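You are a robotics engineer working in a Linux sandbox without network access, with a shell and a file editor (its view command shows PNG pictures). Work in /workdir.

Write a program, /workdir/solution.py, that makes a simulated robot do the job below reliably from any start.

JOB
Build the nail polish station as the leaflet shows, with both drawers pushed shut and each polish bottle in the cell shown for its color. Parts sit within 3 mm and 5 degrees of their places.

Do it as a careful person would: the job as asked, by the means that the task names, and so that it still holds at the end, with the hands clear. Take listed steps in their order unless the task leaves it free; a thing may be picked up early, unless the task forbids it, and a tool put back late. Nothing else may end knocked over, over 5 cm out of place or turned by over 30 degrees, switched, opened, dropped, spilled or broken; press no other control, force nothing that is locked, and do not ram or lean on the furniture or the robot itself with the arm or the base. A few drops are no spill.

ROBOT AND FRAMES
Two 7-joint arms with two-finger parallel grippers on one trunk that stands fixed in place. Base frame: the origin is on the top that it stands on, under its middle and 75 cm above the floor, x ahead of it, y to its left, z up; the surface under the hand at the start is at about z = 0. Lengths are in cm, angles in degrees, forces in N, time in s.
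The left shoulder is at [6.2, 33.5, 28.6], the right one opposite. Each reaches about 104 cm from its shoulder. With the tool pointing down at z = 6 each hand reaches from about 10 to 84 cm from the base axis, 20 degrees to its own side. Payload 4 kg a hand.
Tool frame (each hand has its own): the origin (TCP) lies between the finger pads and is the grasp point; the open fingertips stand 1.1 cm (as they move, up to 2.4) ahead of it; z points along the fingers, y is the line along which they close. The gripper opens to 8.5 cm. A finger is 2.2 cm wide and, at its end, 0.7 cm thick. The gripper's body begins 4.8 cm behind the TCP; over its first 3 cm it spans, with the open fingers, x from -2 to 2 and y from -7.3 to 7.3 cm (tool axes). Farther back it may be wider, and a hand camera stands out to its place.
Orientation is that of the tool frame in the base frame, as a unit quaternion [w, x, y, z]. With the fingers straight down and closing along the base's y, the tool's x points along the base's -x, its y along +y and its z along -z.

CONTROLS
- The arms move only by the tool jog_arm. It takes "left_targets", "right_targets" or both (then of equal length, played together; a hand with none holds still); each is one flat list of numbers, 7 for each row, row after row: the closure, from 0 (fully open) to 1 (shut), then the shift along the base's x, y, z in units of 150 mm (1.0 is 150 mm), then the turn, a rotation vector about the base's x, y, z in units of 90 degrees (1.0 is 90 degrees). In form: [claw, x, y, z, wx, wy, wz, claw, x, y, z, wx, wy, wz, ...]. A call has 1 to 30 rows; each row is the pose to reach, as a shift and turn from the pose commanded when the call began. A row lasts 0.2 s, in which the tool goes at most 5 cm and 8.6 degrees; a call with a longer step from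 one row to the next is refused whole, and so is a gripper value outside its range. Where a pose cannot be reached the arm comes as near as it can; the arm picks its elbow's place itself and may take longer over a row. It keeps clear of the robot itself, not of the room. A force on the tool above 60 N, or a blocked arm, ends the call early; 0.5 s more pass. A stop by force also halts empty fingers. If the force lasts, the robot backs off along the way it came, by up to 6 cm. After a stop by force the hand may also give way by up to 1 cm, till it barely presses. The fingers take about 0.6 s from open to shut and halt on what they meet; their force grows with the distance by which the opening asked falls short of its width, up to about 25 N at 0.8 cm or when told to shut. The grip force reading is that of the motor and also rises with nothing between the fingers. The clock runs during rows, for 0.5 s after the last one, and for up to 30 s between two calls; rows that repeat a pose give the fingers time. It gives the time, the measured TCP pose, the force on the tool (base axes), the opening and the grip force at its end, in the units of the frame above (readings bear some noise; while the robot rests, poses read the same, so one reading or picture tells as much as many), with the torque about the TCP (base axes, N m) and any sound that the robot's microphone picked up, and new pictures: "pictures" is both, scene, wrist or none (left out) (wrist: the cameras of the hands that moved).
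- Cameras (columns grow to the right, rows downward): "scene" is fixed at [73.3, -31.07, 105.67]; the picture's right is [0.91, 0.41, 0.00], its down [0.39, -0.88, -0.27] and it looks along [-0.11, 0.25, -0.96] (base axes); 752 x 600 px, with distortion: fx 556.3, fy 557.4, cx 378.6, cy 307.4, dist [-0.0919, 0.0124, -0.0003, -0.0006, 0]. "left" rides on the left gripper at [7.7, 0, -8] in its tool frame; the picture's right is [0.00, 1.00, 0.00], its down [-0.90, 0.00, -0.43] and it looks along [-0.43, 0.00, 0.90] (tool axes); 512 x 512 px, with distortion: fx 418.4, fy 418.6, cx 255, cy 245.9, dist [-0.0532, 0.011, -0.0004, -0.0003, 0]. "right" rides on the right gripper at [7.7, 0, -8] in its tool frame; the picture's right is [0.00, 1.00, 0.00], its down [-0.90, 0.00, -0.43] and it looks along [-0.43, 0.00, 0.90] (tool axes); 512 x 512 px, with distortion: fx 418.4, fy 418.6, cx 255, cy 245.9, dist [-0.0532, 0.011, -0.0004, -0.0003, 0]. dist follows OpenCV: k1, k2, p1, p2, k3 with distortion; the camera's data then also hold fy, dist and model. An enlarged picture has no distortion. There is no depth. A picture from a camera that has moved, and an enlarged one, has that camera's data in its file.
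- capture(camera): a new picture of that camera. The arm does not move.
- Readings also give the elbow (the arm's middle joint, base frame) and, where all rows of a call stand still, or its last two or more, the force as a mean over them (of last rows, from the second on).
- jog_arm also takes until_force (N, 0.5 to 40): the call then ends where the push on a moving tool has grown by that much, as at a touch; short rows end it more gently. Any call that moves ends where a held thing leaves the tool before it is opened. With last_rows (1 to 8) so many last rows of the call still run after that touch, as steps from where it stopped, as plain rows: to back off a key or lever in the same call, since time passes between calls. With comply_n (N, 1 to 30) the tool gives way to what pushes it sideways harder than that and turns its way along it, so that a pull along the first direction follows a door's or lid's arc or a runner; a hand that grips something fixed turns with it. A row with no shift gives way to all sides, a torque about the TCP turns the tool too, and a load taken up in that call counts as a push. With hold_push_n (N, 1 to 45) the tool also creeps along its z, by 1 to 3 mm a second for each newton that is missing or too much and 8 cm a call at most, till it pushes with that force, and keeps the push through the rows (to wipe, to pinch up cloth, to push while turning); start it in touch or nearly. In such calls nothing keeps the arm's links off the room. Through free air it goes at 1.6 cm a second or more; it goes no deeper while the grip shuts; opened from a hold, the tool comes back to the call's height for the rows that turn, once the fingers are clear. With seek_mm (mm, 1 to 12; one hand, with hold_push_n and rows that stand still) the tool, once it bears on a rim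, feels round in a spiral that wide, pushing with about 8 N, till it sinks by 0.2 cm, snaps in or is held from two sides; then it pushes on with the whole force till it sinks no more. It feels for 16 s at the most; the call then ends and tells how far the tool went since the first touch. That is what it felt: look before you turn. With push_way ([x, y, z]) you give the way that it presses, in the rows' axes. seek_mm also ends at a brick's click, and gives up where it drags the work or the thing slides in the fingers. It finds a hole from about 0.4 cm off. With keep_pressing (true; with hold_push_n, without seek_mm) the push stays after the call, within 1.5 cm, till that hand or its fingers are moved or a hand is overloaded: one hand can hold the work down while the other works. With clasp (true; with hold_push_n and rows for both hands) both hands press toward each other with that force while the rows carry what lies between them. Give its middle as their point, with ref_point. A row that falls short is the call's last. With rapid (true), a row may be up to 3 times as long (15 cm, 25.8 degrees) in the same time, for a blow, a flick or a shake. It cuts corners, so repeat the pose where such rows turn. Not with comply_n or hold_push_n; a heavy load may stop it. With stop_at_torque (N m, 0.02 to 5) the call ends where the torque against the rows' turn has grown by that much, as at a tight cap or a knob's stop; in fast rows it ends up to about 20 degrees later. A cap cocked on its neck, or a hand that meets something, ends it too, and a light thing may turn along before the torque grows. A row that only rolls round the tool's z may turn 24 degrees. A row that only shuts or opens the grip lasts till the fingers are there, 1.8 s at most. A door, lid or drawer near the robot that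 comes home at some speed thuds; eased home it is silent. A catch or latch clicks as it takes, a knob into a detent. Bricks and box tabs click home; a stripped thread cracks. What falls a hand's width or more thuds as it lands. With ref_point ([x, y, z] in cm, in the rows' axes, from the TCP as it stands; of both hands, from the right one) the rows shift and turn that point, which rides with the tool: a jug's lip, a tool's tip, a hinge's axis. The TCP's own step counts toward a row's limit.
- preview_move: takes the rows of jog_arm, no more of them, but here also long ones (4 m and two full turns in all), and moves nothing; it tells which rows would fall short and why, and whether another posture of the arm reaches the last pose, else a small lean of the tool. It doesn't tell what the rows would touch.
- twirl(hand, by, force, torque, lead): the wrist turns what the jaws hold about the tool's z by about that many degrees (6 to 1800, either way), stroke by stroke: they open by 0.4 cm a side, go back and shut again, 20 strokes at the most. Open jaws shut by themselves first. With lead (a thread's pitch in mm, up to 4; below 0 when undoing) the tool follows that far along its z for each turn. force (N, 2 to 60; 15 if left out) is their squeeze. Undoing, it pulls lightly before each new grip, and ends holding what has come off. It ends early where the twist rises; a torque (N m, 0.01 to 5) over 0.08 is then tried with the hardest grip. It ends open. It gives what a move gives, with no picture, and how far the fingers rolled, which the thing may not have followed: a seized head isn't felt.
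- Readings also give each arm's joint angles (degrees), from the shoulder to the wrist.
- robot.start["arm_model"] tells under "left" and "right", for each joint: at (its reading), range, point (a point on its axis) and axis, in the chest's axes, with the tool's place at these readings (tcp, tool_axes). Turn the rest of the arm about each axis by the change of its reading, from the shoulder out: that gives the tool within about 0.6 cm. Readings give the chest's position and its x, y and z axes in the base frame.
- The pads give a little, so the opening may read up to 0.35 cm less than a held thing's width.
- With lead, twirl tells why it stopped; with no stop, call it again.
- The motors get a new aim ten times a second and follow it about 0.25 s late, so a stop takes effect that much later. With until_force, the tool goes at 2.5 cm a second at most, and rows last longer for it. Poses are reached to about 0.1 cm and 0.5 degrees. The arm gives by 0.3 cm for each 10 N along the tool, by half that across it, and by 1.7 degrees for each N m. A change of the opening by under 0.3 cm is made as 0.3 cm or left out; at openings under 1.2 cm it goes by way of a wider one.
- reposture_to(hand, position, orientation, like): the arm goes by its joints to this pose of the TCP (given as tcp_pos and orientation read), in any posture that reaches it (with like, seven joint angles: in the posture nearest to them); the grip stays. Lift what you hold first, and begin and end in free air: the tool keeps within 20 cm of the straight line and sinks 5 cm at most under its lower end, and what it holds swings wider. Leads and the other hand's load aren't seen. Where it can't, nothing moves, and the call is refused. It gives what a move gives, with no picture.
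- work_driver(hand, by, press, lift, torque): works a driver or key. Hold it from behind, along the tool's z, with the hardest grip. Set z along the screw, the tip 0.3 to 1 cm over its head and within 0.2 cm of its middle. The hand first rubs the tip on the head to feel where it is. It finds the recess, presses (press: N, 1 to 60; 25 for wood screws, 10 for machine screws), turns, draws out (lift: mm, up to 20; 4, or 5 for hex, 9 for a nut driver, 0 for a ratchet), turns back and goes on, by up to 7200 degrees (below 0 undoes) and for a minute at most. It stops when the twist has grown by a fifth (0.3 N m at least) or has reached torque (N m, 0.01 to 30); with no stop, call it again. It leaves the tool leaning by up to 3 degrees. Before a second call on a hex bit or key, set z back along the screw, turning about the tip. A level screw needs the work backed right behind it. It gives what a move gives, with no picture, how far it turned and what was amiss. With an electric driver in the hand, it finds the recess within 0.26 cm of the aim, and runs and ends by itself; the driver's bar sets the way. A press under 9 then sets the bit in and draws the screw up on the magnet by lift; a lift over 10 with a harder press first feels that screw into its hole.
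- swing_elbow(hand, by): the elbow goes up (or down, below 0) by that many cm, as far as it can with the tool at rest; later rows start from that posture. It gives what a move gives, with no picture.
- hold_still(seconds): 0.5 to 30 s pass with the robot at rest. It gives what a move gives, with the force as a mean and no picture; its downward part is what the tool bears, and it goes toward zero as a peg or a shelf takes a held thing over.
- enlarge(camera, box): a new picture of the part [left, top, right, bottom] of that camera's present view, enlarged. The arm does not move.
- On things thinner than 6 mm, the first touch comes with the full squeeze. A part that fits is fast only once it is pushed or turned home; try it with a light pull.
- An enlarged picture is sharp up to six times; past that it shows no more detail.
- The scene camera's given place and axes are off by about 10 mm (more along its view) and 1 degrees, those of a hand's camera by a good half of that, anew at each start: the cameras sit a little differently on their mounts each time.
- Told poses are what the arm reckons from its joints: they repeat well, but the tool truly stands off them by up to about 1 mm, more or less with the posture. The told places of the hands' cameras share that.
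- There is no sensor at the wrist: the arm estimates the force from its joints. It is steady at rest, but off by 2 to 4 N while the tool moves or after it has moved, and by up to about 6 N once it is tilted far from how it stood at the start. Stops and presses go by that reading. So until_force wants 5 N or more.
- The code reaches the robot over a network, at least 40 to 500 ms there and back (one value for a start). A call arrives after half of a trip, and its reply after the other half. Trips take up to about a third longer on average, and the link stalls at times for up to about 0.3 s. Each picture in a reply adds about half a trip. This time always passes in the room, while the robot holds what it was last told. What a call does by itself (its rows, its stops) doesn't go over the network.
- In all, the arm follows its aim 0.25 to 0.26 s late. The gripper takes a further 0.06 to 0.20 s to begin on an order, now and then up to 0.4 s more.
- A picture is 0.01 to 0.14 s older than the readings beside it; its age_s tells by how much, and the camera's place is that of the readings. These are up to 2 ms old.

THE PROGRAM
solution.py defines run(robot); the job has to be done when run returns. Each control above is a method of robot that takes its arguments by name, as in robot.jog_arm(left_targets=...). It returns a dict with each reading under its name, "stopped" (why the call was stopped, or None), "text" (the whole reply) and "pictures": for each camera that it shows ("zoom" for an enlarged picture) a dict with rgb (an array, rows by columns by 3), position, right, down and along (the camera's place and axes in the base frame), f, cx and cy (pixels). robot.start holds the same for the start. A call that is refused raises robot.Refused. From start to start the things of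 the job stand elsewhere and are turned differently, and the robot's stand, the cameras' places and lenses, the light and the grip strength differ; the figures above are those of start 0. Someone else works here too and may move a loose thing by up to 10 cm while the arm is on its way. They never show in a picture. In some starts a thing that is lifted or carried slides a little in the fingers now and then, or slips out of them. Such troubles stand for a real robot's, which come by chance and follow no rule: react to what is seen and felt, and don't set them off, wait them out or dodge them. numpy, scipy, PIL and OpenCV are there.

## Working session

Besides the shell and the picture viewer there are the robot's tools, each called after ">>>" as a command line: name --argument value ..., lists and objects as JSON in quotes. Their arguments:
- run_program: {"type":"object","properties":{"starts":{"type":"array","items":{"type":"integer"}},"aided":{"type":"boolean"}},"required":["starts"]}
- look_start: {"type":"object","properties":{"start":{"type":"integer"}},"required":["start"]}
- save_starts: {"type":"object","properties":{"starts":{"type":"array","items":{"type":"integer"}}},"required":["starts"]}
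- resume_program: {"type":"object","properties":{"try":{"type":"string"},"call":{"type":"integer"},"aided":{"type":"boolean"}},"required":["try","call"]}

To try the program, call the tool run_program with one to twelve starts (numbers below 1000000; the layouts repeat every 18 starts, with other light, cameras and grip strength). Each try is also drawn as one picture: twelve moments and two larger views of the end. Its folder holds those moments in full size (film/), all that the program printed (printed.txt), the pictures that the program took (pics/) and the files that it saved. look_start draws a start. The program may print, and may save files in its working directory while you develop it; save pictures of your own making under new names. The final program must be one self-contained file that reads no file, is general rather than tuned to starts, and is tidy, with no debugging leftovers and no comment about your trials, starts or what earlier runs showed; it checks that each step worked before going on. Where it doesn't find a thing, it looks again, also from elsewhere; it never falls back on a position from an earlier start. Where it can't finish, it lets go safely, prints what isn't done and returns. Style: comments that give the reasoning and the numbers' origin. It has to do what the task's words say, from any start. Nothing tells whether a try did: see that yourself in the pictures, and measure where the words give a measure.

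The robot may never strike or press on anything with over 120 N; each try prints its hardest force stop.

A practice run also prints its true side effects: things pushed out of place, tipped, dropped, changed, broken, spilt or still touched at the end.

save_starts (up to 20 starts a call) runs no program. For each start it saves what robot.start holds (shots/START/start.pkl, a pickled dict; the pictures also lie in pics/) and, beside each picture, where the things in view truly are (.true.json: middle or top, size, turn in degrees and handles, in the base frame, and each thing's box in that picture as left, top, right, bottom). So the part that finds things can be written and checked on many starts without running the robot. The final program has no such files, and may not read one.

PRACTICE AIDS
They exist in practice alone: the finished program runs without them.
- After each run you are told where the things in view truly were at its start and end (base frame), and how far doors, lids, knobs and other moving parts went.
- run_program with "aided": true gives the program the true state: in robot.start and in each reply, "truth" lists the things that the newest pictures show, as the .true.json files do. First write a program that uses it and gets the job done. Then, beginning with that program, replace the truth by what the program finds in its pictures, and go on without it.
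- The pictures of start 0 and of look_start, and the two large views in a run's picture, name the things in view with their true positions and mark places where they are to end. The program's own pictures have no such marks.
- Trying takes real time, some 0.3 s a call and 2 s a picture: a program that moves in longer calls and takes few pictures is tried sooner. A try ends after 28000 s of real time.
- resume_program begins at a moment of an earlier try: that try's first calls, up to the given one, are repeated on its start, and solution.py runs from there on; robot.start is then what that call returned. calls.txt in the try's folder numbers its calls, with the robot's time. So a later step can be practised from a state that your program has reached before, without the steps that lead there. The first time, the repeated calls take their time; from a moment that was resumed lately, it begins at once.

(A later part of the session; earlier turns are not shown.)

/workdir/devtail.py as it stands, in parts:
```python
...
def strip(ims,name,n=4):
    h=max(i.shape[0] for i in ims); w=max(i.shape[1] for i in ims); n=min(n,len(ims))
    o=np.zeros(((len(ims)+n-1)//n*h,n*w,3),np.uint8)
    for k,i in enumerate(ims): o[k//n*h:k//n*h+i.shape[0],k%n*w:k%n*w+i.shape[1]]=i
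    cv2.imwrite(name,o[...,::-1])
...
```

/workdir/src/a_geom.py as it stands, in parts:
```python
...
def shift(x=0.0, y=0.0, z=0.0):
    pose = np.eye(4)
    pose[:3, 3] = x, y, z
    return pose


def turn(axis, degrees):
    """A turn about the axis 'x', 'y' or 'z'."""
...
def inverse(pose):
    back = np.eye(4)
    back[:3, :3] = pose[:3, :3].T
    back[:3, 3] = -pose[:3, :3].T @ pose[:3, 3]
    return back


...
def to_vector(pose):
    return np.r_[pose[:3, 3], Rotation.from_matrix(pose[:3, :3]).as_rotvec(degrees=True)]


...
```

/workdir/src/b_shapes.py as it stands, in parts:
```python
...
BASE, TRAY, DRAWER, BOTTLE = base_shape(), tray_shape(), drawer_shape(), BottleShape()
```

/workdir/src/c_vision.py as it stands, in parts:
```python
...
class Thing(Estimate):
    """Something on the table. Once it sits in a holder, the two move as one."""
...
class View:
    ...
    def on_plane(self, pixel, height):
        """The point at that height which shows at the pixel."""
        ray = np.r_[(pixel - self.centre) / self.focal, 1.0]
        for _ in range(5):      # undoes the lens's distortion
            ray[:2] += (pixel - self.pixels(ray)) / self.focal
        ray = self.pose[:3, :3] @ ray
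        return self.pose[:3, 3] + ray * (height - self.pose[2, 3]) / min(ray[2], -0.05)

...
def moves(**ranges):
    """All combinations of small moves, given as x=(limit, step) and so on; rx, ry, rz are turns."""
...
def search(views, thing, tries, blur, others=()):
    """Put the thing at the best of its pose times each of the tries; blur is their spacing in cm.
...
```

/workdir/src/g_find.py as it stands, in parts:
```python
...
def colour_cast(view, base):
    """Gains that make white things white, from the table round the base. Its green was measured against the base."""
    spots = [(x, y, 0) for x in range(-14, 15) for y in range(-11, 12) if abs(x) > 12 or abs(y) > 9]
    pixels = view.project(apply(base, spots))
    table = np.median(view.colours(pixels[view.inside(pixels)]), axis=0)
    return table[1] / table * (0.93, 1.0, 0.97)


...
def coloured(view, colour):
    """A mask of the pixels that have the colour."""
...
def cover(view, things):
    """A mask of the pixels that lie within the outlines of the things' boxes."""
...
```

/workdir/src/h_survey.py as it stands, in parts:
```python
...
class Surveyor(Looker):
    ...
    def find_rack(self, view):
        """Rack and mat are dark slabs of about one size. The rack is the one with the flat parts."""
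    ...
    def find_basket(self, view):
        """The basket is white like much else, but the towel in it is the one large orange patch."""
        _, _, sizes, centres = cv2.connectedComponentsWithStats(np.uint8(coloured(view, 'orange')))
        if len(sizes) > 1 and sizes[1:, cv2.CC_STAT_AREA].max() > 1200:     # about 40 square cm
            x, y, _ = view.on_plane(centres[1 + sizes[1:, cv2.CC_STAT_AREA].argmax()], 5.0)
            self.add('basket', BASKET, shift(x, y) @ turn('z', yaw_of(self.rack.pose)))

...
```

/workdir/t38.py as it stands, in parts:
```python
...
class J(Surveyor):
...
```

>>> run_program --starts '[5000,5001,5002,5003,5004,5005,5006,5007,5008,5009,5010,5011]'

```text
start 5000: the program ran to its end; ended at 1473 s after 732 calls; force stops 0; side effects: none; picture: runs/055_start5000/film.png
truly, at the start (base frame, cm): station base middle [54.8, -6.7, 0.9], turned 23.0 degrees; short panel middle [51.8, -43.0, 3.1], turned 90.0 degrees; short panel middle [51.8, -35.0, 3.1], turned 90.0 degrees; short panel middle [51.8, -27.0, 3.1], turned 90.0 degrees; long panel middle [43.5, -33.0, 3.1], turned 90.0 degrees; bamboo tray middle [31.1, 30.6, 2.8], turned -18.0 degrees; small drawer middle [50.2, 18.2, 2.7], turned 93.0 degrees; small drawer middle [49.5, 30.2, 2.7], turned 93.0 degrees; long divider middle [39.5, -33.0, 1.9], turned 90.0 degrees; short divider middle [51.8, -39.0, 1.9], turned 90.0 degrees; short divider middle [51.8, -31.0, 1.9], turned 90.0 degrees; short divider middle [51.8, -23.0, 1.9], turned 90.0 degrees; polish bottle middle [61.2, -30.0, 4.8], turned 90.0 degrees; polish bottle middle [59.1, 33.7, 4.4], turned 93.0 degrees; polish bottle middle [62.3, 21.2, 4.4], turned 127.0 degrees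; polish bottle middle [61.2, -42.0, 4.8], turned 90.0 degrees
truly, at the end (base frame, cm): station base middle [52.7, -1.8, 0.9], turned 13.0 degrees; short panel middle [61.3, 0.4, 3.5], turned -167.0 degrees; short panel middle [44.2, -3.7, 3.5], turned -167.0 degrees; short panel middle [52.7, -1.6, 3.5], turned 13.0 degrees; bamboo tray middle [52.7, -1.1, 7.8], turned 13.0 degrees; small drawer middle [57.1, -1.2, 3.7], turned 13.0 degrees; small drawer middle [48.6, -3.2, 3.7], turned 14.0 degrees; long divider middle [52.9, -2.0, 8.3], turned -166.0 degrees; short divider middle [57.0, -1.0, 8.3], turned -167.0 degrees; short divider middle [52.9, -2.0, 8.3], turned -166.0 degrees; short divider middle [48.8, -3.0, 8.3], turned -167.0 degrees; polish bottle middle [47.3, -5.6, 10.4], turned 104.0 degrees; polish bottle middle [51.4, -4.6, 10.4], turned 122.0 degrees; polish bottle middle [55.4, -3.6, 10.4], turned 81.0 degrees; polish bottle middle [59.6, -2.6, 10.4], turned 148.0 degrees; polish bottle middle [46.3, -1.5, 10.4], turned 92.0 degrees
the purple bottle: no grip on the purple bottle suits both where it is and where it goes
the purple bottle: no grip on the purple bottle suits both where it is and where it goes

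start 5001: the program ran to its end; ended at 1554 s after 753 calls; force stops 0; side effects: none; picture: runs/055_start5001/film.png
truly, at the start (base frame, cm): station base middle [57.8, 0.8, 0.9], turned 70.0 degrees; short panel middle [81.2, -29.1, 3.1], turned 135.0 degrees; short panel middle [75.5, -23.5, 3.1], turned 135.0 degrees; short panel middle [69.9, -17.8, 3.1], turned 135.0 degrees; long panel middle [68.2, -27.9, 3.1], turned 135.0 degrees; bamboo tray middle [18.5, 9.8, 2.8], turned 145.0 degrees; small drawer middle [37.9, 16.4, 2.7], turned -39.0 degrees; small drawer middle [30.3, 22.2, 2.7], turned 140.0 degrees; long divider middle [65.4, -30.8, 1.9], turned 135.0 degrees; short divider middle [78.3, -26.3, 1.9], turned 135.0 degrees; short divider middle [72.7, -20.6, 1.9], turned 135.0 degrees; short divider middle [67.0, -15.0, 1.9], turned 135.0 degrees; polish bottle middle [85.4, -16.0, 4.8], turned 58.0 degrees; polish bottle middle [24.7, 35.4, 1.7], turned -126.0 degrees; polish bottle middle [43.5, 24.0, 4.4], turned 140.0 degrees; polish bottle middle [87.1, -21.8, 4.8], turned 135.0 degrees
truly, at the end (base frame, cm): station base middle [55.0, 3.6, 0.9], turned 71.0 degrees; short panel middle [57.8, 12.0, 3.5], turned 71.0 degrees; short panel middle [52.0, -4.6, 3.5], turned -109.0 degrees; short panel middle [54.9, 3.7, 3.5], turned 71.0 degrees; bamboo tray middle [54.4, 3.9, 7.8], turned 71.0 degrees; small drawer middle [56.9, 7.6, 3.7], turned 71.0 degrees; small drawer middle [54.0, -0.7, 3.7], turned 71.0 degrees; long divider middle [55.3, 3.6, 8.3], turned 71.0 degrees; short divider middle [56.8, 7.6, 8.3], turned -109.0 degrees; short divider middle [55.4, 3.6, 8.3], turned -109.0 degrees; short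 divider middle [53.9, -0.4, 8.3], turned 71.0 degrees; polish bottle middle [55.3, -3.0, 10.4], turned 143.0 degrees; polish bottle middle [56.6, 1.0, 10.4], turned -165.0 degrees; polish bottle middle [58.0, 4.9, 10.4], turned 88.0 degrees; polish bottle middle [59.4, 8.9, 10.4], turned 176.0 degrees; polish bottle middle [51.3, -1.7, 10.4], turned 61.0 degrees
the orange bottle: no grip on the orange bottle suits both where it is and where it goes
the mirror: the right arm was stopped: stopped in row 5 (right hand): the held thing left the tool; the commanded pose is now the measured one
the mirror: no grip on the mirror suits both where it is and where it goes

start 5002: the program ran to its end; ended at 1413 s after 718 calls; force stops 0; side effects: none; picture: runs/055_start5002/film.png
truly, at the start (base frame, cm): station base middle [54.7, -2.4, 0.9], turned -18.0 degrees; short panel middle [81.2, -29.1, 3.1], turned 135.0 degrees; short panel middle [75.5, -23.5, 3.1], turned 135.0 degrees; short panel middle [69.9, -17.8, 3.1], turned 135.0 degrees; long panel middle [68.2, -27.9, 3.1], turned 135.0 degrees; bamboo tray middle [18.4, 6.8, 2.8], turned 44.0 degrees; small drawer middle [38.7, 13.2, 2.7], turned 135.0 degrees; small drawer middle [30.2, 21.7, 2.7], turned 135.0 degrees; long divider middle [65.4, -30.8, 1.9], turned 135.0 degrees; short divider middle [78.3, -26.3, 1.9], turned 135.0 degrees; short divider middle [72.7, -20.6, 1.9], turned 135.0 degrees; short divider middle [67.0, -15.0, 1.9], turned 135.0 degrees; polish bottle middle [78.6, -13.3, 4.8], turned 135.0 degrees; polish bottle middle [29.6, 39.5, 1.7], turned -130.0 degrees; polish bottle middle [43.5, 22.3, 4.4], turned 135.0 degrees; polish bottle middle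 [88.0, -35.2, 1.7], turned -137.0 degrees
truly, at the end (base frame, cm): station base middle [54.7, -2.4, 0.9], turned -18.0 degrees; short panel middle [63.2, -5.0, 3.5], turned 162.0 degrees; bamboo tray middle [55.0, -1.8, 7.8], turned -18.0 degrees; small drawer middle [58.7, -4.2, 3.7], turned -18.0 degrees; long divider middle [54.7, -2.7, 8.3], turned 162.0 degrees; short divider middle [58.8, -4.1, 8.3], turned 162.0 degrees; short divider middle [54.8, -2.7, 8.3], turned 162.0 degrees; short divider middle [50.7, -1.4, 8.3], turned 162.0 degrees; polish bottle middle [48.1, -2.7, 10.4], turned -168.0 degrees; polish bottle middle [52.2, -4.1, 10.4], turned 128.0 degrees; polish bottle middle [56.1, -5.4, 10.4], turned 102.0 degrees; polish bottle middle [60.2, -6.7, 10.4], turned 16.0 degrees; polish bottle middle [49.3, 1.2, 10.4], turned 72.0 degrees; polish bottle middle [53.5, -0.1, 10.4], turned 132.0 degrees; polish bottle middle [57.4, -1.5, 10.4], turned 44.0 degrees; polish bottle middle [61.4, -2.7, 10.4], turned 148.0 degrees
the left panel: the right arm was stopped: stopped in row 5 (right hand): the held thing left the tool; the commanded pose is now the measured one
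the orange bottle: no grip on the orange bottle suits both where it is and where it goes
the green bottle: no grip on the green bottle suits both where it is and where it goes

start 5003: the program ran to its end; ended at 1304 s after 706 calls; force stops 0; side effects: none; picture: runs/055_start5003/film.png
truly, at the start (base frame, cm): station base middle [49.5, -2.6, 0.9], turned 20.0 degrees; short panel middle [51.8, -43.0, 3.1], turned 90.0 degrees; short panel middle [51.8, -35.0, 3.1], turned 90.0 degrees; short panel middle [51.8, -27.0, 3.1], turned 90.0 degrees; long panel middle [43.5, -33.0, 3.1], turned 90.0 degrees; bamboo tray middle [38.2, 23.0, 2.8], turned 90.0 degrees; small drawer middle [51.7, 17.0, 2.7], turned 90.0 degrees; small drawer middle [52.3, 36.7, 2.6], turned 22.0 degrees; long divider middle [39.5, -33.0, 1.9], turned 90.0 degrees; short divider middle [51.8, -39.0, 1.9], turned 90.0 degrees; short divider middle [51.8, -31.0, 1.9], turned 90.0 degrees; short divider middle [51.8, -23.0, 1.9], turned 90.0 degrees; polish bottle middle [61.2, -30.0, 4.8], turned 90.0 degrees; polish bottle middle [61.5, 32.0, 4.4], turned 90.0 degrees; polish bottle middle [61.5, 20.0, 4.4], turned 90.0 degrees; polish bottle middle [43.2, -45.1, 4.8], turned 36.0 degrees
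truly, at the end (base frame, cm): station base middle [49.1, -1.3, 0.9], turned 20.0 degrees; short panel middle [57.4, 1.8, 3.5], turned -160.0 degrees; bamboo tray middle [49.0, -0.6, 7.8], turned 20.0 degrees; small drawer middle [45.1, -3.2, 3.7], turned 20.0 degrees; small drawer middle [53.4, -0.2, 3.7], turned 20.0 degrees; long divider middle [49.3, -1.5, 8.3], turned -160.0 degrees; short divider middle [53.3, 0.0, 8.3], turned -160.0 degrees; short divider middle [49.4, -1.5, 8.3], turned -160.0 degrees; short divider middle [45.4, -2.9, 8.3], turned -160.0 degrees; polish bottle middle [44.1, -5.7, 10.4], turned 137.0 degrees; polish bottle middle [48.1, -4.2, 10.4], turned 80.0 degrees; polish bottle middle [52.1, -2.7, 10.4], turned 79.0 degrees; polish bottle middle [56.0, -1.3, 10.4], turned 72.0 degrees; polish bottle middle [42.7, -1.6, 10.4], turned 80.0 degrees; polish bottle middle [46.6, -0.3, 10.4], turned -28.0 degrees; polish bottle middle [50.6, 1.1, 10.4], turned 67.0 degrees
the second drawer: no grip on the drawer suits both where it is and where it goes

start 5004: the program ran to its end; ended at 1530 s after 718 calls; force stops 0; side effects: none; picture: runs/055_start5004/film.png
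truly, at the start (base frame, cm): station base middle [51.5, -2.4, 0.9], turned -82.0 degrees; short panel middle [51.8, -43.0, 3.1], turned 90.0 degrees; short panel middle [51.8, -35.0, 3.1], turned 90.0 degrees; short panel middle [51.8, -27.0, 3.1], turned 90.0 degrees; long panel middle [43.5, -33.0, 3.1], turned 90.0 degrees; bamboo tray middle [38.2, 23.0, 2.8], turned 90.0 degrees; small drawer middle [51.7, 17.0, 2.7], turned 90.0 degrees; small drawer middle [53.0, 36.7, 2.6], turned 6.0 degrees; long divider middle [39.5, -33.0, 1.9], turned 90.0 degrees; short divider middle [51.8, -39.0, 1.9], turned 90.0 degrees; short divider middle [51.8, -31.0, 1.9], turned 90.0 degrees; short divider middle [51.8, -23.0, 1.9], turned 90.0 degrees; polish bottle middle [61.1, -27.3, 4.8], turned -125.0 degrees; polish bottle middle [61.5, 32.0, 4.4], turned 90.0 degrees; polish bottle middle [61.5, 20.0, 4.4], turned 90.0 degrees; polish bottle middle [52.8, -49.7, 3.6], turned -80.0 degrees
truly, at the end (base frame, cm): station base middle [51.5, -2.4, 0.9], turned -82.0 degrees; long panel middle [57.0, -1.6, 3.5], turned 98.0 degrees; bamboo tray middle [52.2, -2.2, 7.8], turned -82.0 degrees; long divider middle [51.3, -2.3, 8.3], turned 98.0 degrees; short divider middle [51.9, -6.5, 8.3], turned 98.0 degrees; short divider middle [51.3, -2.3, 8.3], turned 98.0 degrees; short divider middle [50.6, 1.9, 8.3], turned 98.0 degrees; polish bottle middle [48.3, 3.7, 10.4], turned -116.0 degrees; polish bottle middle [48.9, -0.5, 10.4], turned 113.0 degrees; polish bottle middle [49.5, -4.6, 10.4], turned 84.0 degrees; polish bottle middle [50.1, -8.8, 10.4], turned -42.0 degrees; polish bottle middle [52.5, 4.2, 10.4], turned 54.0 degrees; polish bottle middle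 [53.0, 0.1, 10.4], turned -156.0 degrees; polish bottle middle [53.7, -4.1, 10.4], turned 68.0 degrees; polish bottle middle [54.2, -8.2, 10.4], turned 169.0 degrees; small mirror middle [56.8, -1.4, 12.8], turned 98.0 degrees
the blue bottle: no grip on the blue bottle suits both where it is and where it goes

start 5005: the program ran to its end; ended at 1511 s after 712 calls; force stops 0; side effects: none; picture: runs/055_start5005/film.png
truly, at the start (base frame, cm): station base middle [48.9, -4.7, 0.9], turned 70.0 degrees; short panel middle [81.2, -29.1, 3.1], turned 135.0 degrees; short panel middle [75.5, -23.5, 3.1], turned 135.0 degrees; short panel middle [69.9, -17.8, 3.1], turned 135.0 degrees; long panel middle [68.2, -27.9, 3.1], turned 135.0 degrees; bamboo tray middle [24.7, 8.1, 2.8], turned 137.0 degrees; small drawer middle [38.4, 13.9, 2.7], turned 137.0 degrees; small drawer middle [29.6, 22.1, 2.7], turned 137.0 degrees; long divider middle [65.4, -30.8, 1.9], turned 135.0 degrees; short divider middle [78.3, -26.3, 1.9], turned 135.0 degrees; short divider middle [72.7, -20.6, 1.9], turned 135.0 degrees; short divider middle [67.0, -15.0, 1.9], turned 135.0 degrees; polish bottle middle [78.6, -13.3, 4.8], turned 135.0 degrees; polish bottle middle [36.4, 32.6, 4.4], turned -125.0 degrees; polish bottle middle [46.2, 20.0, 4.4], turned -32.0 degrees; polish bottle middle [81.4, -35.0, 3.6], turned 139.0 degrees
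truly, at the end (base frame, cm): station base middle [47.7, -4.3, 0.9], turned 70.0 degrees; short panel middle [50.6, 4.0, 3.5], turned -110.0 degrees; short panel middle [44.6, -12.5, 3.5], turned 70.0 degrees; short panel middle [47.6, -4.2, 3.5], turned 70.0 degrees; bamboo tray middle [47.1, -4.0, 7.8], turned 70.0 degrees; small drawer middle [46.6, -8.6, 3.7], turned 70.0 degrees; small drawer middle [49.6, -0.4, 3.7], turned 70.0 degrees; long divider middle [48.0, -4.3, 8.3], turned 70.0 degrees; short divider middle [49.5, -0.3, 8.3], turned -110.0 degrees; short divider middle [48.0, -4.4, 8.3], turned 70.0 degrees; short divider middle [46.6, -8.3, 8.3], turned 70.0 degrees; polish bottle middle [47.9, -11.0, 10.4], turned 100.0 degrees; polish bottle middle [49.3, -7.0, 10.4], turned 140.0 degrees; polish bottle middle [50.7, -3.1, 10.4], turned -97.0 degrees; polish bottle middle [52.3, 0.9, 10.4], turned 119.0 degrees; polish bottle middle [43.9, -9.6, 10.4], turned 178.0 degrees
the teal bottle: no grip on the teal bottle suits both where it is and where it goes
the purple bottle: no grip on the purple bottle suits both where it is and where it goes

start 5006: the program ran to its end; ended at 1525 s after 683 calls; force stops 0; side effects: none; picture: runs/055_start5006/film.png
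truly, at the start (base frame, cm): station base middle [54.3, -3.4, 0.9], turned -165.0 degrees; short panel middle [81.2, -29.1, 3.1], turned 135.0 degrees; short panel middle [75.5, -23.5, 3.1], turned 135.0 degrees; short panel middle [69.9, -17.8, 3.1], turned 135.0 degrees; long panel middle [68.2, -27.9, 3.1], turned 135.0 degrees; bamboo tray middle [18.2, 11.5, 2.8], turned -29.0 degrees; small drawer middle [38.7, 13.2, 2.7], turned 135.0 degrees; small drawer middle [30.2, 21.7, 2.7], turned 135.0 degrees; long divider middle [65.4, -30.8, 1.9], turned 135.0 degrees; short divider middle [78.3, -26.3, 1.9], turned 135.0 degrees; short divider middle [72.7, -20.6, 1.9], turned 135.0 degrees; short divider middle [67.0, -15.0, 1.9], turned 135.0 degrees; polish bottle middle [78.6, -13.3, 4.8], turned 135.0 degrees; polish bottle middle [20.6, 31.2, 1.7], turned 44.0 degrees; polish bottle middle [47.4, 22.5, 4.4], turned 113.0 degrees; polish bottle middle [86.8, -30.1, 3.6], turned 148.0 degrees
truly, at the end (base frame, cm): station base middle [54.3, -3.4, 0.9], turned -165.0 degrees; short panel middle [45.9, -5.8, 3.5], turned -165.0 degrees; short panel middle [62.9, -1.2, 3.5], turned -165.0 degrees; short panel middle [54.4, -3.5, 3.5], turned -165.0 degrees; bamboo tray middle [54.6, -4.1, 7.8], turned -165.0 degrees; small drawer middle [49.9, -4.1, 3.7], turned -165.0 degrees; small drawer middle [58.4, -1.8, 3.7], turned -164.0 degrees; long divider middle [54.4, -3.1, 8.3], turned -165.0 degrees; short divider middle [50.3, -4.3, 8.3], turned -165.0 degrees; short divider middle [54.4, -3.1, 8.3], turned -165.0 degrees; short divider middle [58.4, -2.0, 8.3], turned -165.0 degrees; polish bottle middle [59.9, 0.6, 10.4], turned -180.0 degrees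; polish bottle middle [55.9, -0.5, 10.4], turned -41.0 degrees; polish bottle middle [51.8, -1.6, 10.4], turned 128.0 degrees; polish bottle middle [47.8, -2.8, 10.4], turned 134.0 degrees; polish bottle middle [61.1, -3.4, 10.4], turned -44.0 degrees
the orange bottle: no grip on the orange bottle suits both where it is and where it goes

start 5007: the program ran to its end; ended at 1397 s after 681 calls; force stops 0; side effects: none; picture: runs/055_start5007/film.png
truly, at the start (base frame, cm): station base middle [56.3, 2.7, 0.9], turned -71.0 degrees; short panel middle [81.2, -29.1, 3.1], turned 135.0 degrees; short panel middle [75.5, -23.5, 3.1], turned 135.0 degrees; short panel middle [69.9, -17.8, 3.1], turned 135.0 degrees; long panel middle [68.2, -27.9, 3.1], turned 135.0 degrees; bamboo tray middle [19.0, 6.2, 2.8], turned -138.0 degrees; small drawer middle [38.7, 13.2, 2.7], turned 135.0 degrees; small drawer middle [30.2, 21.7, 2.7], turned 135.0 degrees; long divider middle [65.4, -30.8, 1.9], turned 135.0 degrees; short divider middle [78.3, -26.3, 1.9], turned 135.0 degrees; short divider middle [72.7, -20.6, 1.9], turned 135.0 degrees; short divider middle [67.0, -15.0, 1.9], turned 135.0 degrees; polish bottle middle [79.8, -12.7, 4.8], turned -165.0 degrees; polish bottle middle [22.7, 33.2, 1.7], turned -143.0 degrees; polish bottle middle [43.5, 22.3, 4.4], turned 135.0 degrees; polish bottle middle [91.5, -25.2, 3.6], turned -129.0 degrees
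truly, at the end (base frame, cm): station base middle [56.3, 2.7, 0.9], turned -70.0 degrees; long panel middle [61.6, 4.6, 3.5], turned 110.0 degrees; bamboo tray middle [56.9, 2.8, 7.8], turned -71.0 degrees; long divider middle [56.0, 2.5, 8.3], turned 109.0 degrees; short divider middle [57.4, -1.5, 8.3], turned 109.0 degrees; short divider middle [56.0, 2.5, 8.3], turned 109.0 degrees; short divider middle [54.6, 6.5, 8.3], turned 109.0 degrees; polish bottle middle [52.0, 7.8, 10.4], turned -115.0 degrees; polish bottle middle [53.3, 3.8, 10.4], turned 121.0 degrees; polish bottle middle [54.8, -0.2, 10.4], turned 140.0 degrees; polish bottle middle [56.2, -4.2, 10.4], turned -64.0 degrees; polish bottle middle [55.9, 9.2, 10.4], turned 115.0 degrees; polish bottle middle [57.3, 5.1, 10.4], turned 87.0 degrees; polish bottle middle [58.7, 1.2, 10.4], turned 110.0 degrees; polish bottle middle [60.1, -2.8, 10.4], turned -103.0 degrees; small mirror middle [61.3, 4.3, 12.8], turned 109.0 degrees
the orange bottle: no grip on the orange bottle suits both where it is and where it goes

start 5008: the program ran to its end; ended at 1498 s after 714 calls; force stops 0; side effects: none; picture: runs/055_start5008/film.png
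truly, at the start (base frame, cm): station base middle [48.8, -5.1, 0.9], turned 25.0 degrees; short panel middle [81.2, -29.1, 3.1], turned 135.0 degrees; short panel middle [75.5, -23.5, 3.1], turned 135.0 degrees; short panel middle [69.9, -17.8, 3.1], turned 135.0 degrees; long panel middle [68.2, -27.9, 3.1], turned 135.0 degrees; bamboo tray middle [14.7, 7.8, 2.8], turned -47.0 degrees; small drawer middle [35.3, 11.8, 2.7], turned -101.0 degrees; small drawer middle [24.4, 27.9, 2.5], turned -142.0 degrees; long divider middle [65.4, -30.8, 1.9], turned 135.0 degrees; short divider middle [78.3, -26.3, 1.9], turned 135.0 degrees; short divider middle [72.7, -20.6, 1.9], turned 135.0 degrees; short divider middle [67.0, -15.0, 1.9], turned 135.0 degrees; polish bottle middle [76.7, -9.8, 4.8], turned -130.0 degrees; polish bottle middle [32.2, 32.6, 4.4], turned -41.0 degrees; polish bottle middle [45.4, 23.9, 4.4], turned -152.0 degrees; polish bottle middle [83.7, -34.2, 3.6], turned 99.0 degrees
truly, at the end (base frame, cm): station base middle [46.7, -4.2, 0.9], turned 25.0 degrees; bamboo tray middle [46.5, -3.6, 7.8], turned 25.0 degrees; small drawer middle [42.9, -6.5, 3.7], turned 25.0 degrees; small drawer middle [50.9, -2.7, 3.7], turned 25.0 degrees; long divider middle [47.0, -4.5, 8.3], turned -155.0 degrees; short divider middle [50.8, -2.7, 8.3], turned -155.0 degrees; short divider middle [47.0, -4.5, 8.3], turned -155.0 degrees; short divider middle [43.1, -6.3, 8.3], turned -155.0 degrees; polish bottle middle [42.2, -9.1, 10.4], turned -164.0 degrees; polish bottle middle [46.0, -7.3, 10.4], turned -91.0 degrees; polish bottle middle [49.8, -5.5, 10.4], turned -143.0 degrees; polish bottle middle [53.6, -3.7, 10.4], turned 154.0 degrees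; polish bottle middle [40.3, -5.2, 10.4], turned -172.0 degrees; polish bottle middle [44.2, -3.5, 10.4], turned 14.0 degrees; polish bottle middle [48.0, -1.6, 10.4], turned 147.0 degrees; polish bottle middle [51.9, 0.1, 10.4], turned -115.0 degrees
the second drawer: no grip on the drawer suits both where it is and where it goes
the pink bottle: the right arm was stopped: stopped in row 6 (right hand): the held thing left the tool; the commanded pose is now the measured one

start 5009: the program ran to its end; ended at 489 s after 222 calls; force stops 0; side effects: none; picture: runs/055_start5009/film.png
truly, at the start (base frame, cm): station base middle [47.6, -3.5, 0.9], turned 91.0 degrees; short panel middle [51.8, -43.0, 3.1], turned 90.0 degrees; short panel middle [51.8, -35.0, 3.1], turned 90.0 degrees; short panel middle [51.8, -27.0, 3.1], turned 90.0 degrees; long panel middle [43.5, -33.0, 3.1], turned 90.0 degrees; bamboo tray middle [35.7, 32.4, 2.8], turned -102.0 degrees; small drawer middle [51.7, 17.0, 2.7], turned 90.0 degrees; small drawer middle [51.7, 29.0, 2.7], turned 90.0 degrees; long divider middle [39.5, -33.0, 1.9], turned 90.0 degrees; short divider middle [51.8, -39.0, 1.9], turned 90.0 degrees; short divider middle [51.8, -31.0, 1.9], turned 90.0 degrees; short divider middle [51.8, -23.0, 1.9], turned 90.0 degrees; polish bottle middle [61.2, -30.0, 4.8], turned 90.0 degrees; polish bottle middle [64.2, 32.6, 4.4], turned 94.0 degrees; polish bottle middle [59.0, 39.1, 3.6], turned 140.0 degrees; polish bottle middle [61.2, -42.0, 4.8], turned 90.0 degrees
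truly, at the end (base frame, cm): station base middle [47.6, -3.5, 0.9], turned 91.0 degrees; short panel middle [51.8, -43.0, 3.1], turned 90.0 degrees; short panel middle [51.8, -35.0, 3.1], turned 90.0 degrees; short panel middle [51.8, -27.0, 3.1], turned 90.0 degrees; long panel middle [43.5, -33.0, 3.1], turned 90.0 degrees; bamboo tray middle [35.7, 32.4, 2.8], turned -102.0 degrees; small drawer middle [51.7, 17.0, 2.7], turned 90.0 degrees; small drawer middle [51.7, 29.0, 2.7], turned 90.0 degrees; long divider middle [39.5, -33.0, 1.9], turned 90.0 degrees; short divider middle [51.8, -39.0, 1.9], turned 90.0 degrees; short divider middle [51.8, -31.0, 1.9], turned 90.0 degrees; short divider middle [51.8, -23.0, 1.9], turned 90.0 degrees; polish bottle middle [61.2, -30.0, 4.8], turned 90.0 degrees; polish bottle middle [64.2, 32.6, 4.4], turned 94.0 degrees; polish bottle middle [59.0, 39.1, 3.6], turned 140.0 degrees; polish bottle middle [61.2, -42.0, 4.8], turned 90.0 degrees
finding the parts: the pink bottle is nowhere to be seen
finding the parts: the pink bottle is nowhere to be seen
finding the parts: the pink bottle is nowhere to be seen
Not done: finding the parts

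start 5010: the program ran to its end; ended at 1447 s after 715 calls; force stops 0; side effects: none; picture: runs/055_start5010/film.png
truly, at the start (base frame, cm): station base middle [46.6, -1.2, 0.9], turned 35.0 degrees; short panel middle [74.1, -22.1, 3.1], turned 135.0 degrees; short panel middle [68.4, -16.4, 3.1], turned 135.0 degrees; short panel middle [62.8, -10.7, 3.1], turned 135.0 degrees; long panel middle [61.2, -20.9, 3.1], turned 135.0 degrees; bamboo tray middle [17.8, 15.0, 2.8], turned 135.0 degrees; small drawer middle [31.6, 20.3, 2.7], turned 135.0 degrees; small drawer middle [25.0, 30.5, 2.7], turned 126.0 degrees; long divider middle [58.3, -23.7, 1.9], turned 135.0 degrees; short divider middle [71.3, -19.2, 1.9], turned 135.0 degrees; short divider middle [65.6, -13.6, 1.9], turned 135.0 degrees; short divider middle [60.0, -7.9, 1.9], turned 135.0 degrees; polish bottle middle [71.6, -6.2, 4.8], turned 135.0 degrees; polish bottle middle [15.2, 32.7, 3.6], turned -27.0 degrees; polish bottle middle [39.7, 29.3, 4.4], turned 91.0 degrees; polish bottle middle [87.8, -21.4, 1.7], turned 43.0 degrees
truly, at the end (base frame, cm): station base middle [44.2, 2.5, 0.9], turned 43.0 degrees; short panel middle [50.6, 8.6, 3.5], turned -137.0 degrees; bamboo tray middle [43.8, 3.1, 7.8], turned 43.0 degrees; small drawer middle [41.3, -0.9, 3.7], turned 43.0 degrees; small drawer middle [47.7, 5.2, 3.7], turned 43.0 degrees; long divider middle [44.5, 2.3, 8.3], turned -137.0 degrees; short divider middle [47.6, 5.2, 8.3], turned -137.0 degrees; short divider middle [44.6, 2.3, 8.3], turned -137.0 degrees; short divider middle [41.4, -0.6, 8.3], turned -137.0 degrees; polish bottle middle [41.3, -3.5, 10.4], turned 118.0 degrees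; polish bottle middle [44.5, -0.6, 10.4], turned -164.0 degrees; polish bottle middle [47.4, 2.3, 10.4], turned 89.0 degrees; polish bottle middle [50.6, 5.1, 10.4], turned 128.0 degrees; polish bottle middle [38.5, -0.5, 10.4], turned 111.0 degrees; polish bottle middle [41.6, 2.5, 10.4], turned 148.0 degrees; polish bottle middle [44.7, 5.3, 10.4], turned -125.0 degrees
the green bottle: no grip on the green bottle suits both where it is and where it goes

start 5011: the program ran to its end; ended at 1257 s after 683 calls; force stops 0; side effects: none; picture: runs/055_start5011/film.png
truly, at the start (base frame, cm): station base middle [57.8, -0.5, 0.9], turned -152.0 degrees; short panel middle [81.2, -29.1, 3.1], turned 135.0 degrees; short panel middle [75.5, -23.5, 3.1], turned 135.0 degrees; short panel middle [69.9, -17.8, 3.1], turned 135.0 degrees; long panel middle [68.2, -27.9, 3.1], turned 135.0 degrees; bamboo tray middle [24.9, 7.9, 2.8], turned 135.0 degrees; small drawer middle [38.7, 13.2, 2.7], turned 135.0 degrees; small drawer middle [26.5, 25.6, 2.7], turned 132.0 degrees; long divider middle [65.4, -30.8, 1.9], turned 135.0 degrees; short divider middle [78.3, -26.3, 1.9], turned 135.0 degrees; short divider middle [72.7, -20.6, 1.9], turned 135.0 degrees; short divider middle [67.0, -15.0, 1.9], turned 135.0 degrees; polish bottle middle [78.6, -13.3, 4.8], turned 135.0 degrees; polish bottle middle [27.8, 37.8, 1.7], turned 51.0 degrees; polish bottle middle [43.5, 22.3, 4.4], turned 135.0 degrees; polish bottle middle [88.8, -28.6, 3.6], turned -168.0 degrees
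truly, at the end (base frame, cm): station base middle [58.3, -1.5, 0.9], turned -152.0 degrees; short panel middle [50.6, -5.6, 3.5], turned -152.0 degrees; short panel middle [66.2, 2.6, 3.5], turned -152.0 degrees; short panel middle [58.4, -1.6, 3.5], turned -152.0 degrees; bamboo tray middle [58.8, -2.0, 7.8], turned -152.0 degrees; small drawer middle [54.3, -3.1, 3.7], turned -152.0 degrees; small drawer middle [62.0, 1.0, 3.7], turned -152.0 degrees; long divider middle [58.3, -1.2, 8.3], turned -152.0 degrees; short divider middle [54.6, -3.1, 8.3], turned -152.0 degrees; short divider middle [58.4, -1.2, 8.3], turned -152.0 degrees; short divider middle [62.1, 0.8, 8.3], turned -152.0 degrees; polish bottle middle [63.0, 3.7, 10.4], turned -168.0 degrees; polish bottle middle [59.2, 1.7, 10.4], turned 173.0 degrees; polish bottle middle [55.5, -0.3, 10.4], turned 73.0 degrees; polish bottle middle [51.8, -2.2, 10.4], turned 159.0 degrees; polish bottle middle [64.9, 0.0, 10.4], turned 88.0 degrees
the orange bottle: no grip on the orange bottle suits both where it is and where it goes
```

```bash
cd /workdir; ls runs/055_start5009/pics | grep png | sort -n | head -50 | tr '\n' ' '; sed -n 110,199p src/g_find.py
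```

```text
000_left.png 000_right.png 000_scene.png 009_scene.png 010_scene.png 011_zoom.png 016_left.png 019_left.png 022_left.png 024_left.png 030_right.png 032_right.png 035_right.png 037_right.png 041_scene.png 042_zoom.png 044_zoom.png 045_zoom.png 047_zoom.png 048_zoom.png 050_zoom.png 051_zoom.png 052_zoom.png 053_zoom.png 054_zoom.png 055_zoom.png 056_zoom.png 057_scene.png 059_right.png 063_left.png 065_right.png 066_left.png 068_right.png 072_left.png 075_right.png 079_left.png 082_right.png 086_left.png 090_right.png 093_left.png 098_scene.png 099_scene.png 100_zoom.png 105_left.png 107_left.png 110_left.png 112_left.png 117_right.png 120_right.png 122_right.png     Both are told from the ground they lie on, rack, mat or table, by being lighter or warmer than it.
    """
    logs = np.log(view.smooth * view.cast + 4)
    light, warmth = logs.mean(axis=2), logs[..., 0] - logs[..., 2]
    slabs = cover(view, [thing for thing in things if thing.shape in (RACK, MAT)])
    green = bare_table(view)
    ground = np.zeros(slabs.shape, np.uint8)    # the floor beyond the table is brown too, and says nothing
    if np.any(green | slabs):
        cv2.fillConvexPoly(ground, cv2.convexHull(cv2.findNonZero(np.uint8(green | slabs))), 1)
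    marks = np.zeros(slabs.shape, np.float32)
    for region, sample, lighter in ((slabs, slabs, 0.35), ((ground > 0) & ~slabs, green & ~slabs, 0.17)):
        if sample.any():
            odd = (light > np.median(light[sample]) + lighter) | (warmth > np.median(warmth[sample]) + 0.3)
            marks[region] = np.where(odd & ~(green & slabs), 1, -1)[region]
    known = cover(view, [thing for thing in things if thing.shape not in (RACK, MAT)])
    marks[(cv2.dilate(np.uint8(known), np.ones((5, 5))) > 0) & (marks > 0)] = 0
    return marks


def match_patches(views, marks, shape, spot):
    """The pose near the spot, any way up, at which the shape covers most marked and least bare pixels.

    Thousands of poses are tried; the best are kept and scattered ever more narrowly.
    """
    chance, count, size = np.random.default_rng(0), 3000, shape.size
    inside = np.array(list(itertools.product(np.linspace(-0.46, 0.46, 13), (0.0,), np.linspace(-0.44, 0.44, 7)))) * size
    inside[:, 1] = 0.45 * size[1] * (-1) ** np.arange(len(inside))
    marks = [cv2.GaussianBlur(each, (0, 0), 2) for each in marks]
    places = spot + chance.uniform(-1, 1, (count, 3)) * (3, 3, 1.5)
    spins = Rotation.from_quat(chance.normal(size=(count, 4)))
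    for spread in np.geomspace(1, 0.04, 14):
        axes, scores = spins.as_matrix(), np.zeros(count)
        for view, each in zip(views, marks):
            pixels = np.float32(view.project(inside @ axes.transpose(0, 2, 1) + places[:, None]))
            sight = np.einsum('ni,nij->nj', unit(view.pose[:3, 3] - places), axes)
            area = np.abs(sight) @ (size.prod() / size)
            scores += area * cv2.remap(each, pixels, None, cv2.INTER_LINEAR).mean(axis=1)
        best = np.argsort(-scores)[np.arange(count) % 100]
        pose = make_pose(places[best[0]], axes[best[0]]) @ shift(*-shape.middle)
        places = places[best] + chance.normal(0, spread, (count, 3))
        spins = spins[best] * Rotation.from_rotvec(chance.normal(0, 15 * spread, (count, 3)), degrees=True)
    return pose


def upturned(shape):
    """A plate's pose, in its own frame, when turned over onto its top edge."""
    return shift(0, 0, shape.size[2]) @ turn('x', 180)


BOTTLE_RADIUS = 1.7


def lying(x, y, floor, heading):
    """The pose of a bottle that lies with its flask at (x, y), the cap toward heading."""
    return shift(x, y, floor + BOTTLE_RADIUS) @ turn('z', heading) @ turn('y', 90) @ shift(0, 0, -2)


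def spot_bottle(view, colour, floor_at, allowed):
    """The poses that overlap a patch of the colour best, as (share, pose): standing, cap away, cap nearer."""
    per_cm = view.focal[0] * max(-view.pose[2, 2], 0.5) / (view.pose[2, 3] - 2.5)
    scale = min(1.0, 9 / per_cm)    # 9 pixels to the cm are enough
    per_cm *= scale
    patches = cv2.resize(np.float32(coloured(view, colour) & allowed), None, fx=scale, fy=scale,
                         interpolation=cv2.INTER_AREA)
    # Closing fills the holes that lettering and highlights leave.
    patches = cv2.morphologyEx(patches, cv2.MORPH_CLOSE, np.ones((2 * int(0.4 * per_cm) + 1,) * 2))
    peaks = cv2.blur(patches, (int(2.5 * per_cm),) * 2) - cv2.blur(patches, (int(9 * per_cm),) * 2)
    border, play, best = int(9 * per_cm), int(2.5 * per_cm), [(0.0, None)] * 3
    patches = cv2.copyMakeBorder(patches, *[border] * 4, cv2.BORDER_CONSTANT)
    for _ in range(4):
        _, peak, _, (column, row) = cv2.minMaxLoc(peaks)
        if peak < 0.15:
            break
        cv2.circle(peaks, (column, row), int(4 * per_cm), 0, -1)
        pixel = (np.array([column, row]) + 0.5) / scale - 0.5
        x, y, _ = view.on_plane(pixel, 2.5)
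        floor, window = floor_at(x, y), patches[row:row + 2 * border, column:column + 2 * border]
        for pose in [shift(x, y, floor)] + [lying(x, y, floor, heading) for heading in range(0, 360, 15)]:
            inside = np.zeros((2 * (border - play),) * 2, np.float32)
            for _, pixels in BOTTLE.hulls(view, inverse(view.pose) @ pose):
                cv2.fillConvexPoly(inside, np.int32(16 * ((pixels - pixel) * scale + border - play)), 1, shift=4)
            _, shared, _, spot = cv2.minMaxLoc(cv2.matchTemplate(window, inside, cv2.TM_CCORR))
            overlap = shared / (inside.sum() + window.sum() - shared)
            kind = 0 if lean_of(pose) < 45 else 1 + int(pose[:3, 2] @ (view.pose - pose)[:3, 3] > 0)
            if overlap > best[kind][0]:
                moved = view.on_plane(pixel + np.subtract(spot, play) / scale, 2.5) - (x, y, 2.5)
                best[kind] = overlap, shift(*moved) @ pose
    return best
```

View /workdir/runs/055_start5009/pics/000_scene.png

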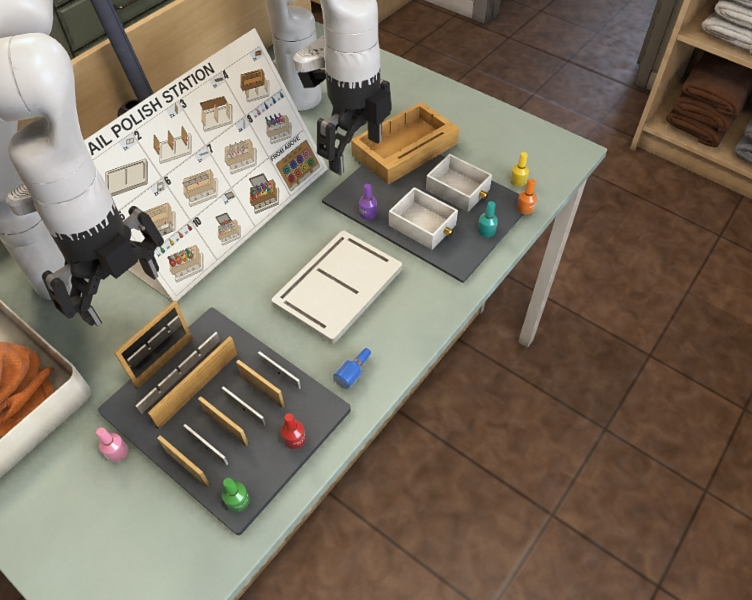

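```bash
cd /workdir; grep -n "BASKET" src/*.py | cut -c1-170; grep -n "^BASKET" -B3 -A3 src/*.py | cut -c1-160; cat > t66.py <<'E'
exec(open('t38.py').read().split("if __name__=='__main__':\n    bad")[0])
v=pic('055_start5009','041_scene'); j=J()
seen=Thing('base',BASE,shift(47.6,-3.5)@turn('z',91)); search([v],seen,moves(x=(8,.25),y=(8,.25),rz=(3,1.5)),.25); v.cast=colour_cast(v,seen.pose)
v.mount.pose=inverse(v.told)@shift(47.6,-3.5)@turn('z',91)@inverse(seen.pose)@v.pose
j.find_rack(v); j.find_basket(v); b=j.things[-1]; print(b.name,to_vector(b.pose),v.on_plane(np.array([112.,447]),2))
im=v.rgb.copy(); m=cover(v,[b]); im[m]=im[m]*0.6+np.array([100,0,0]); im[coloured(v,'pink')]=(0,0,255)
strip([im,pic('055_start5009','065_right').rgb],'v/a.jpg')
E
python3 t66.py
```

```text
src/b_shapes.py:184:BASKET = Shape([[around(0, 28), around(0, 35), (0, 12)]])     # with 3 cm to spare all round
src/h_survey.py:210:            self.add('basket', BASKET, shift(x, y) @ turn('z', yaw_of(self.rack.pose)))
src/h_survey.py:330:        allowed = ~cover(view, [thing for thing in self.things if thing.shape in (LEAFLET, BASKET)])
src/l_build.py:142:        fixed = [thing for thing in self.things if thing.shape in (RACK, MAT, LEAFLET, BASKET, MIRROR)]
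src/b_shapes.py-181-
src/b_shapes.py-182-
src/b_shapes.py-183-LEAFLET = leaflet_shape()
src/b_shapes.py:184:BASKET = Shape([[around(0, 28), around(0, 35), (0, 12)]])     # with 3 cm to spare all round
src/b_shapes.py-185-
src/b_shapes.py-186-
src/b_shapes.py-187-class BottleShape(Shape):
basket [23.34 -50.7 0 0 0 89.41] [40.82 -48.08 2]
```

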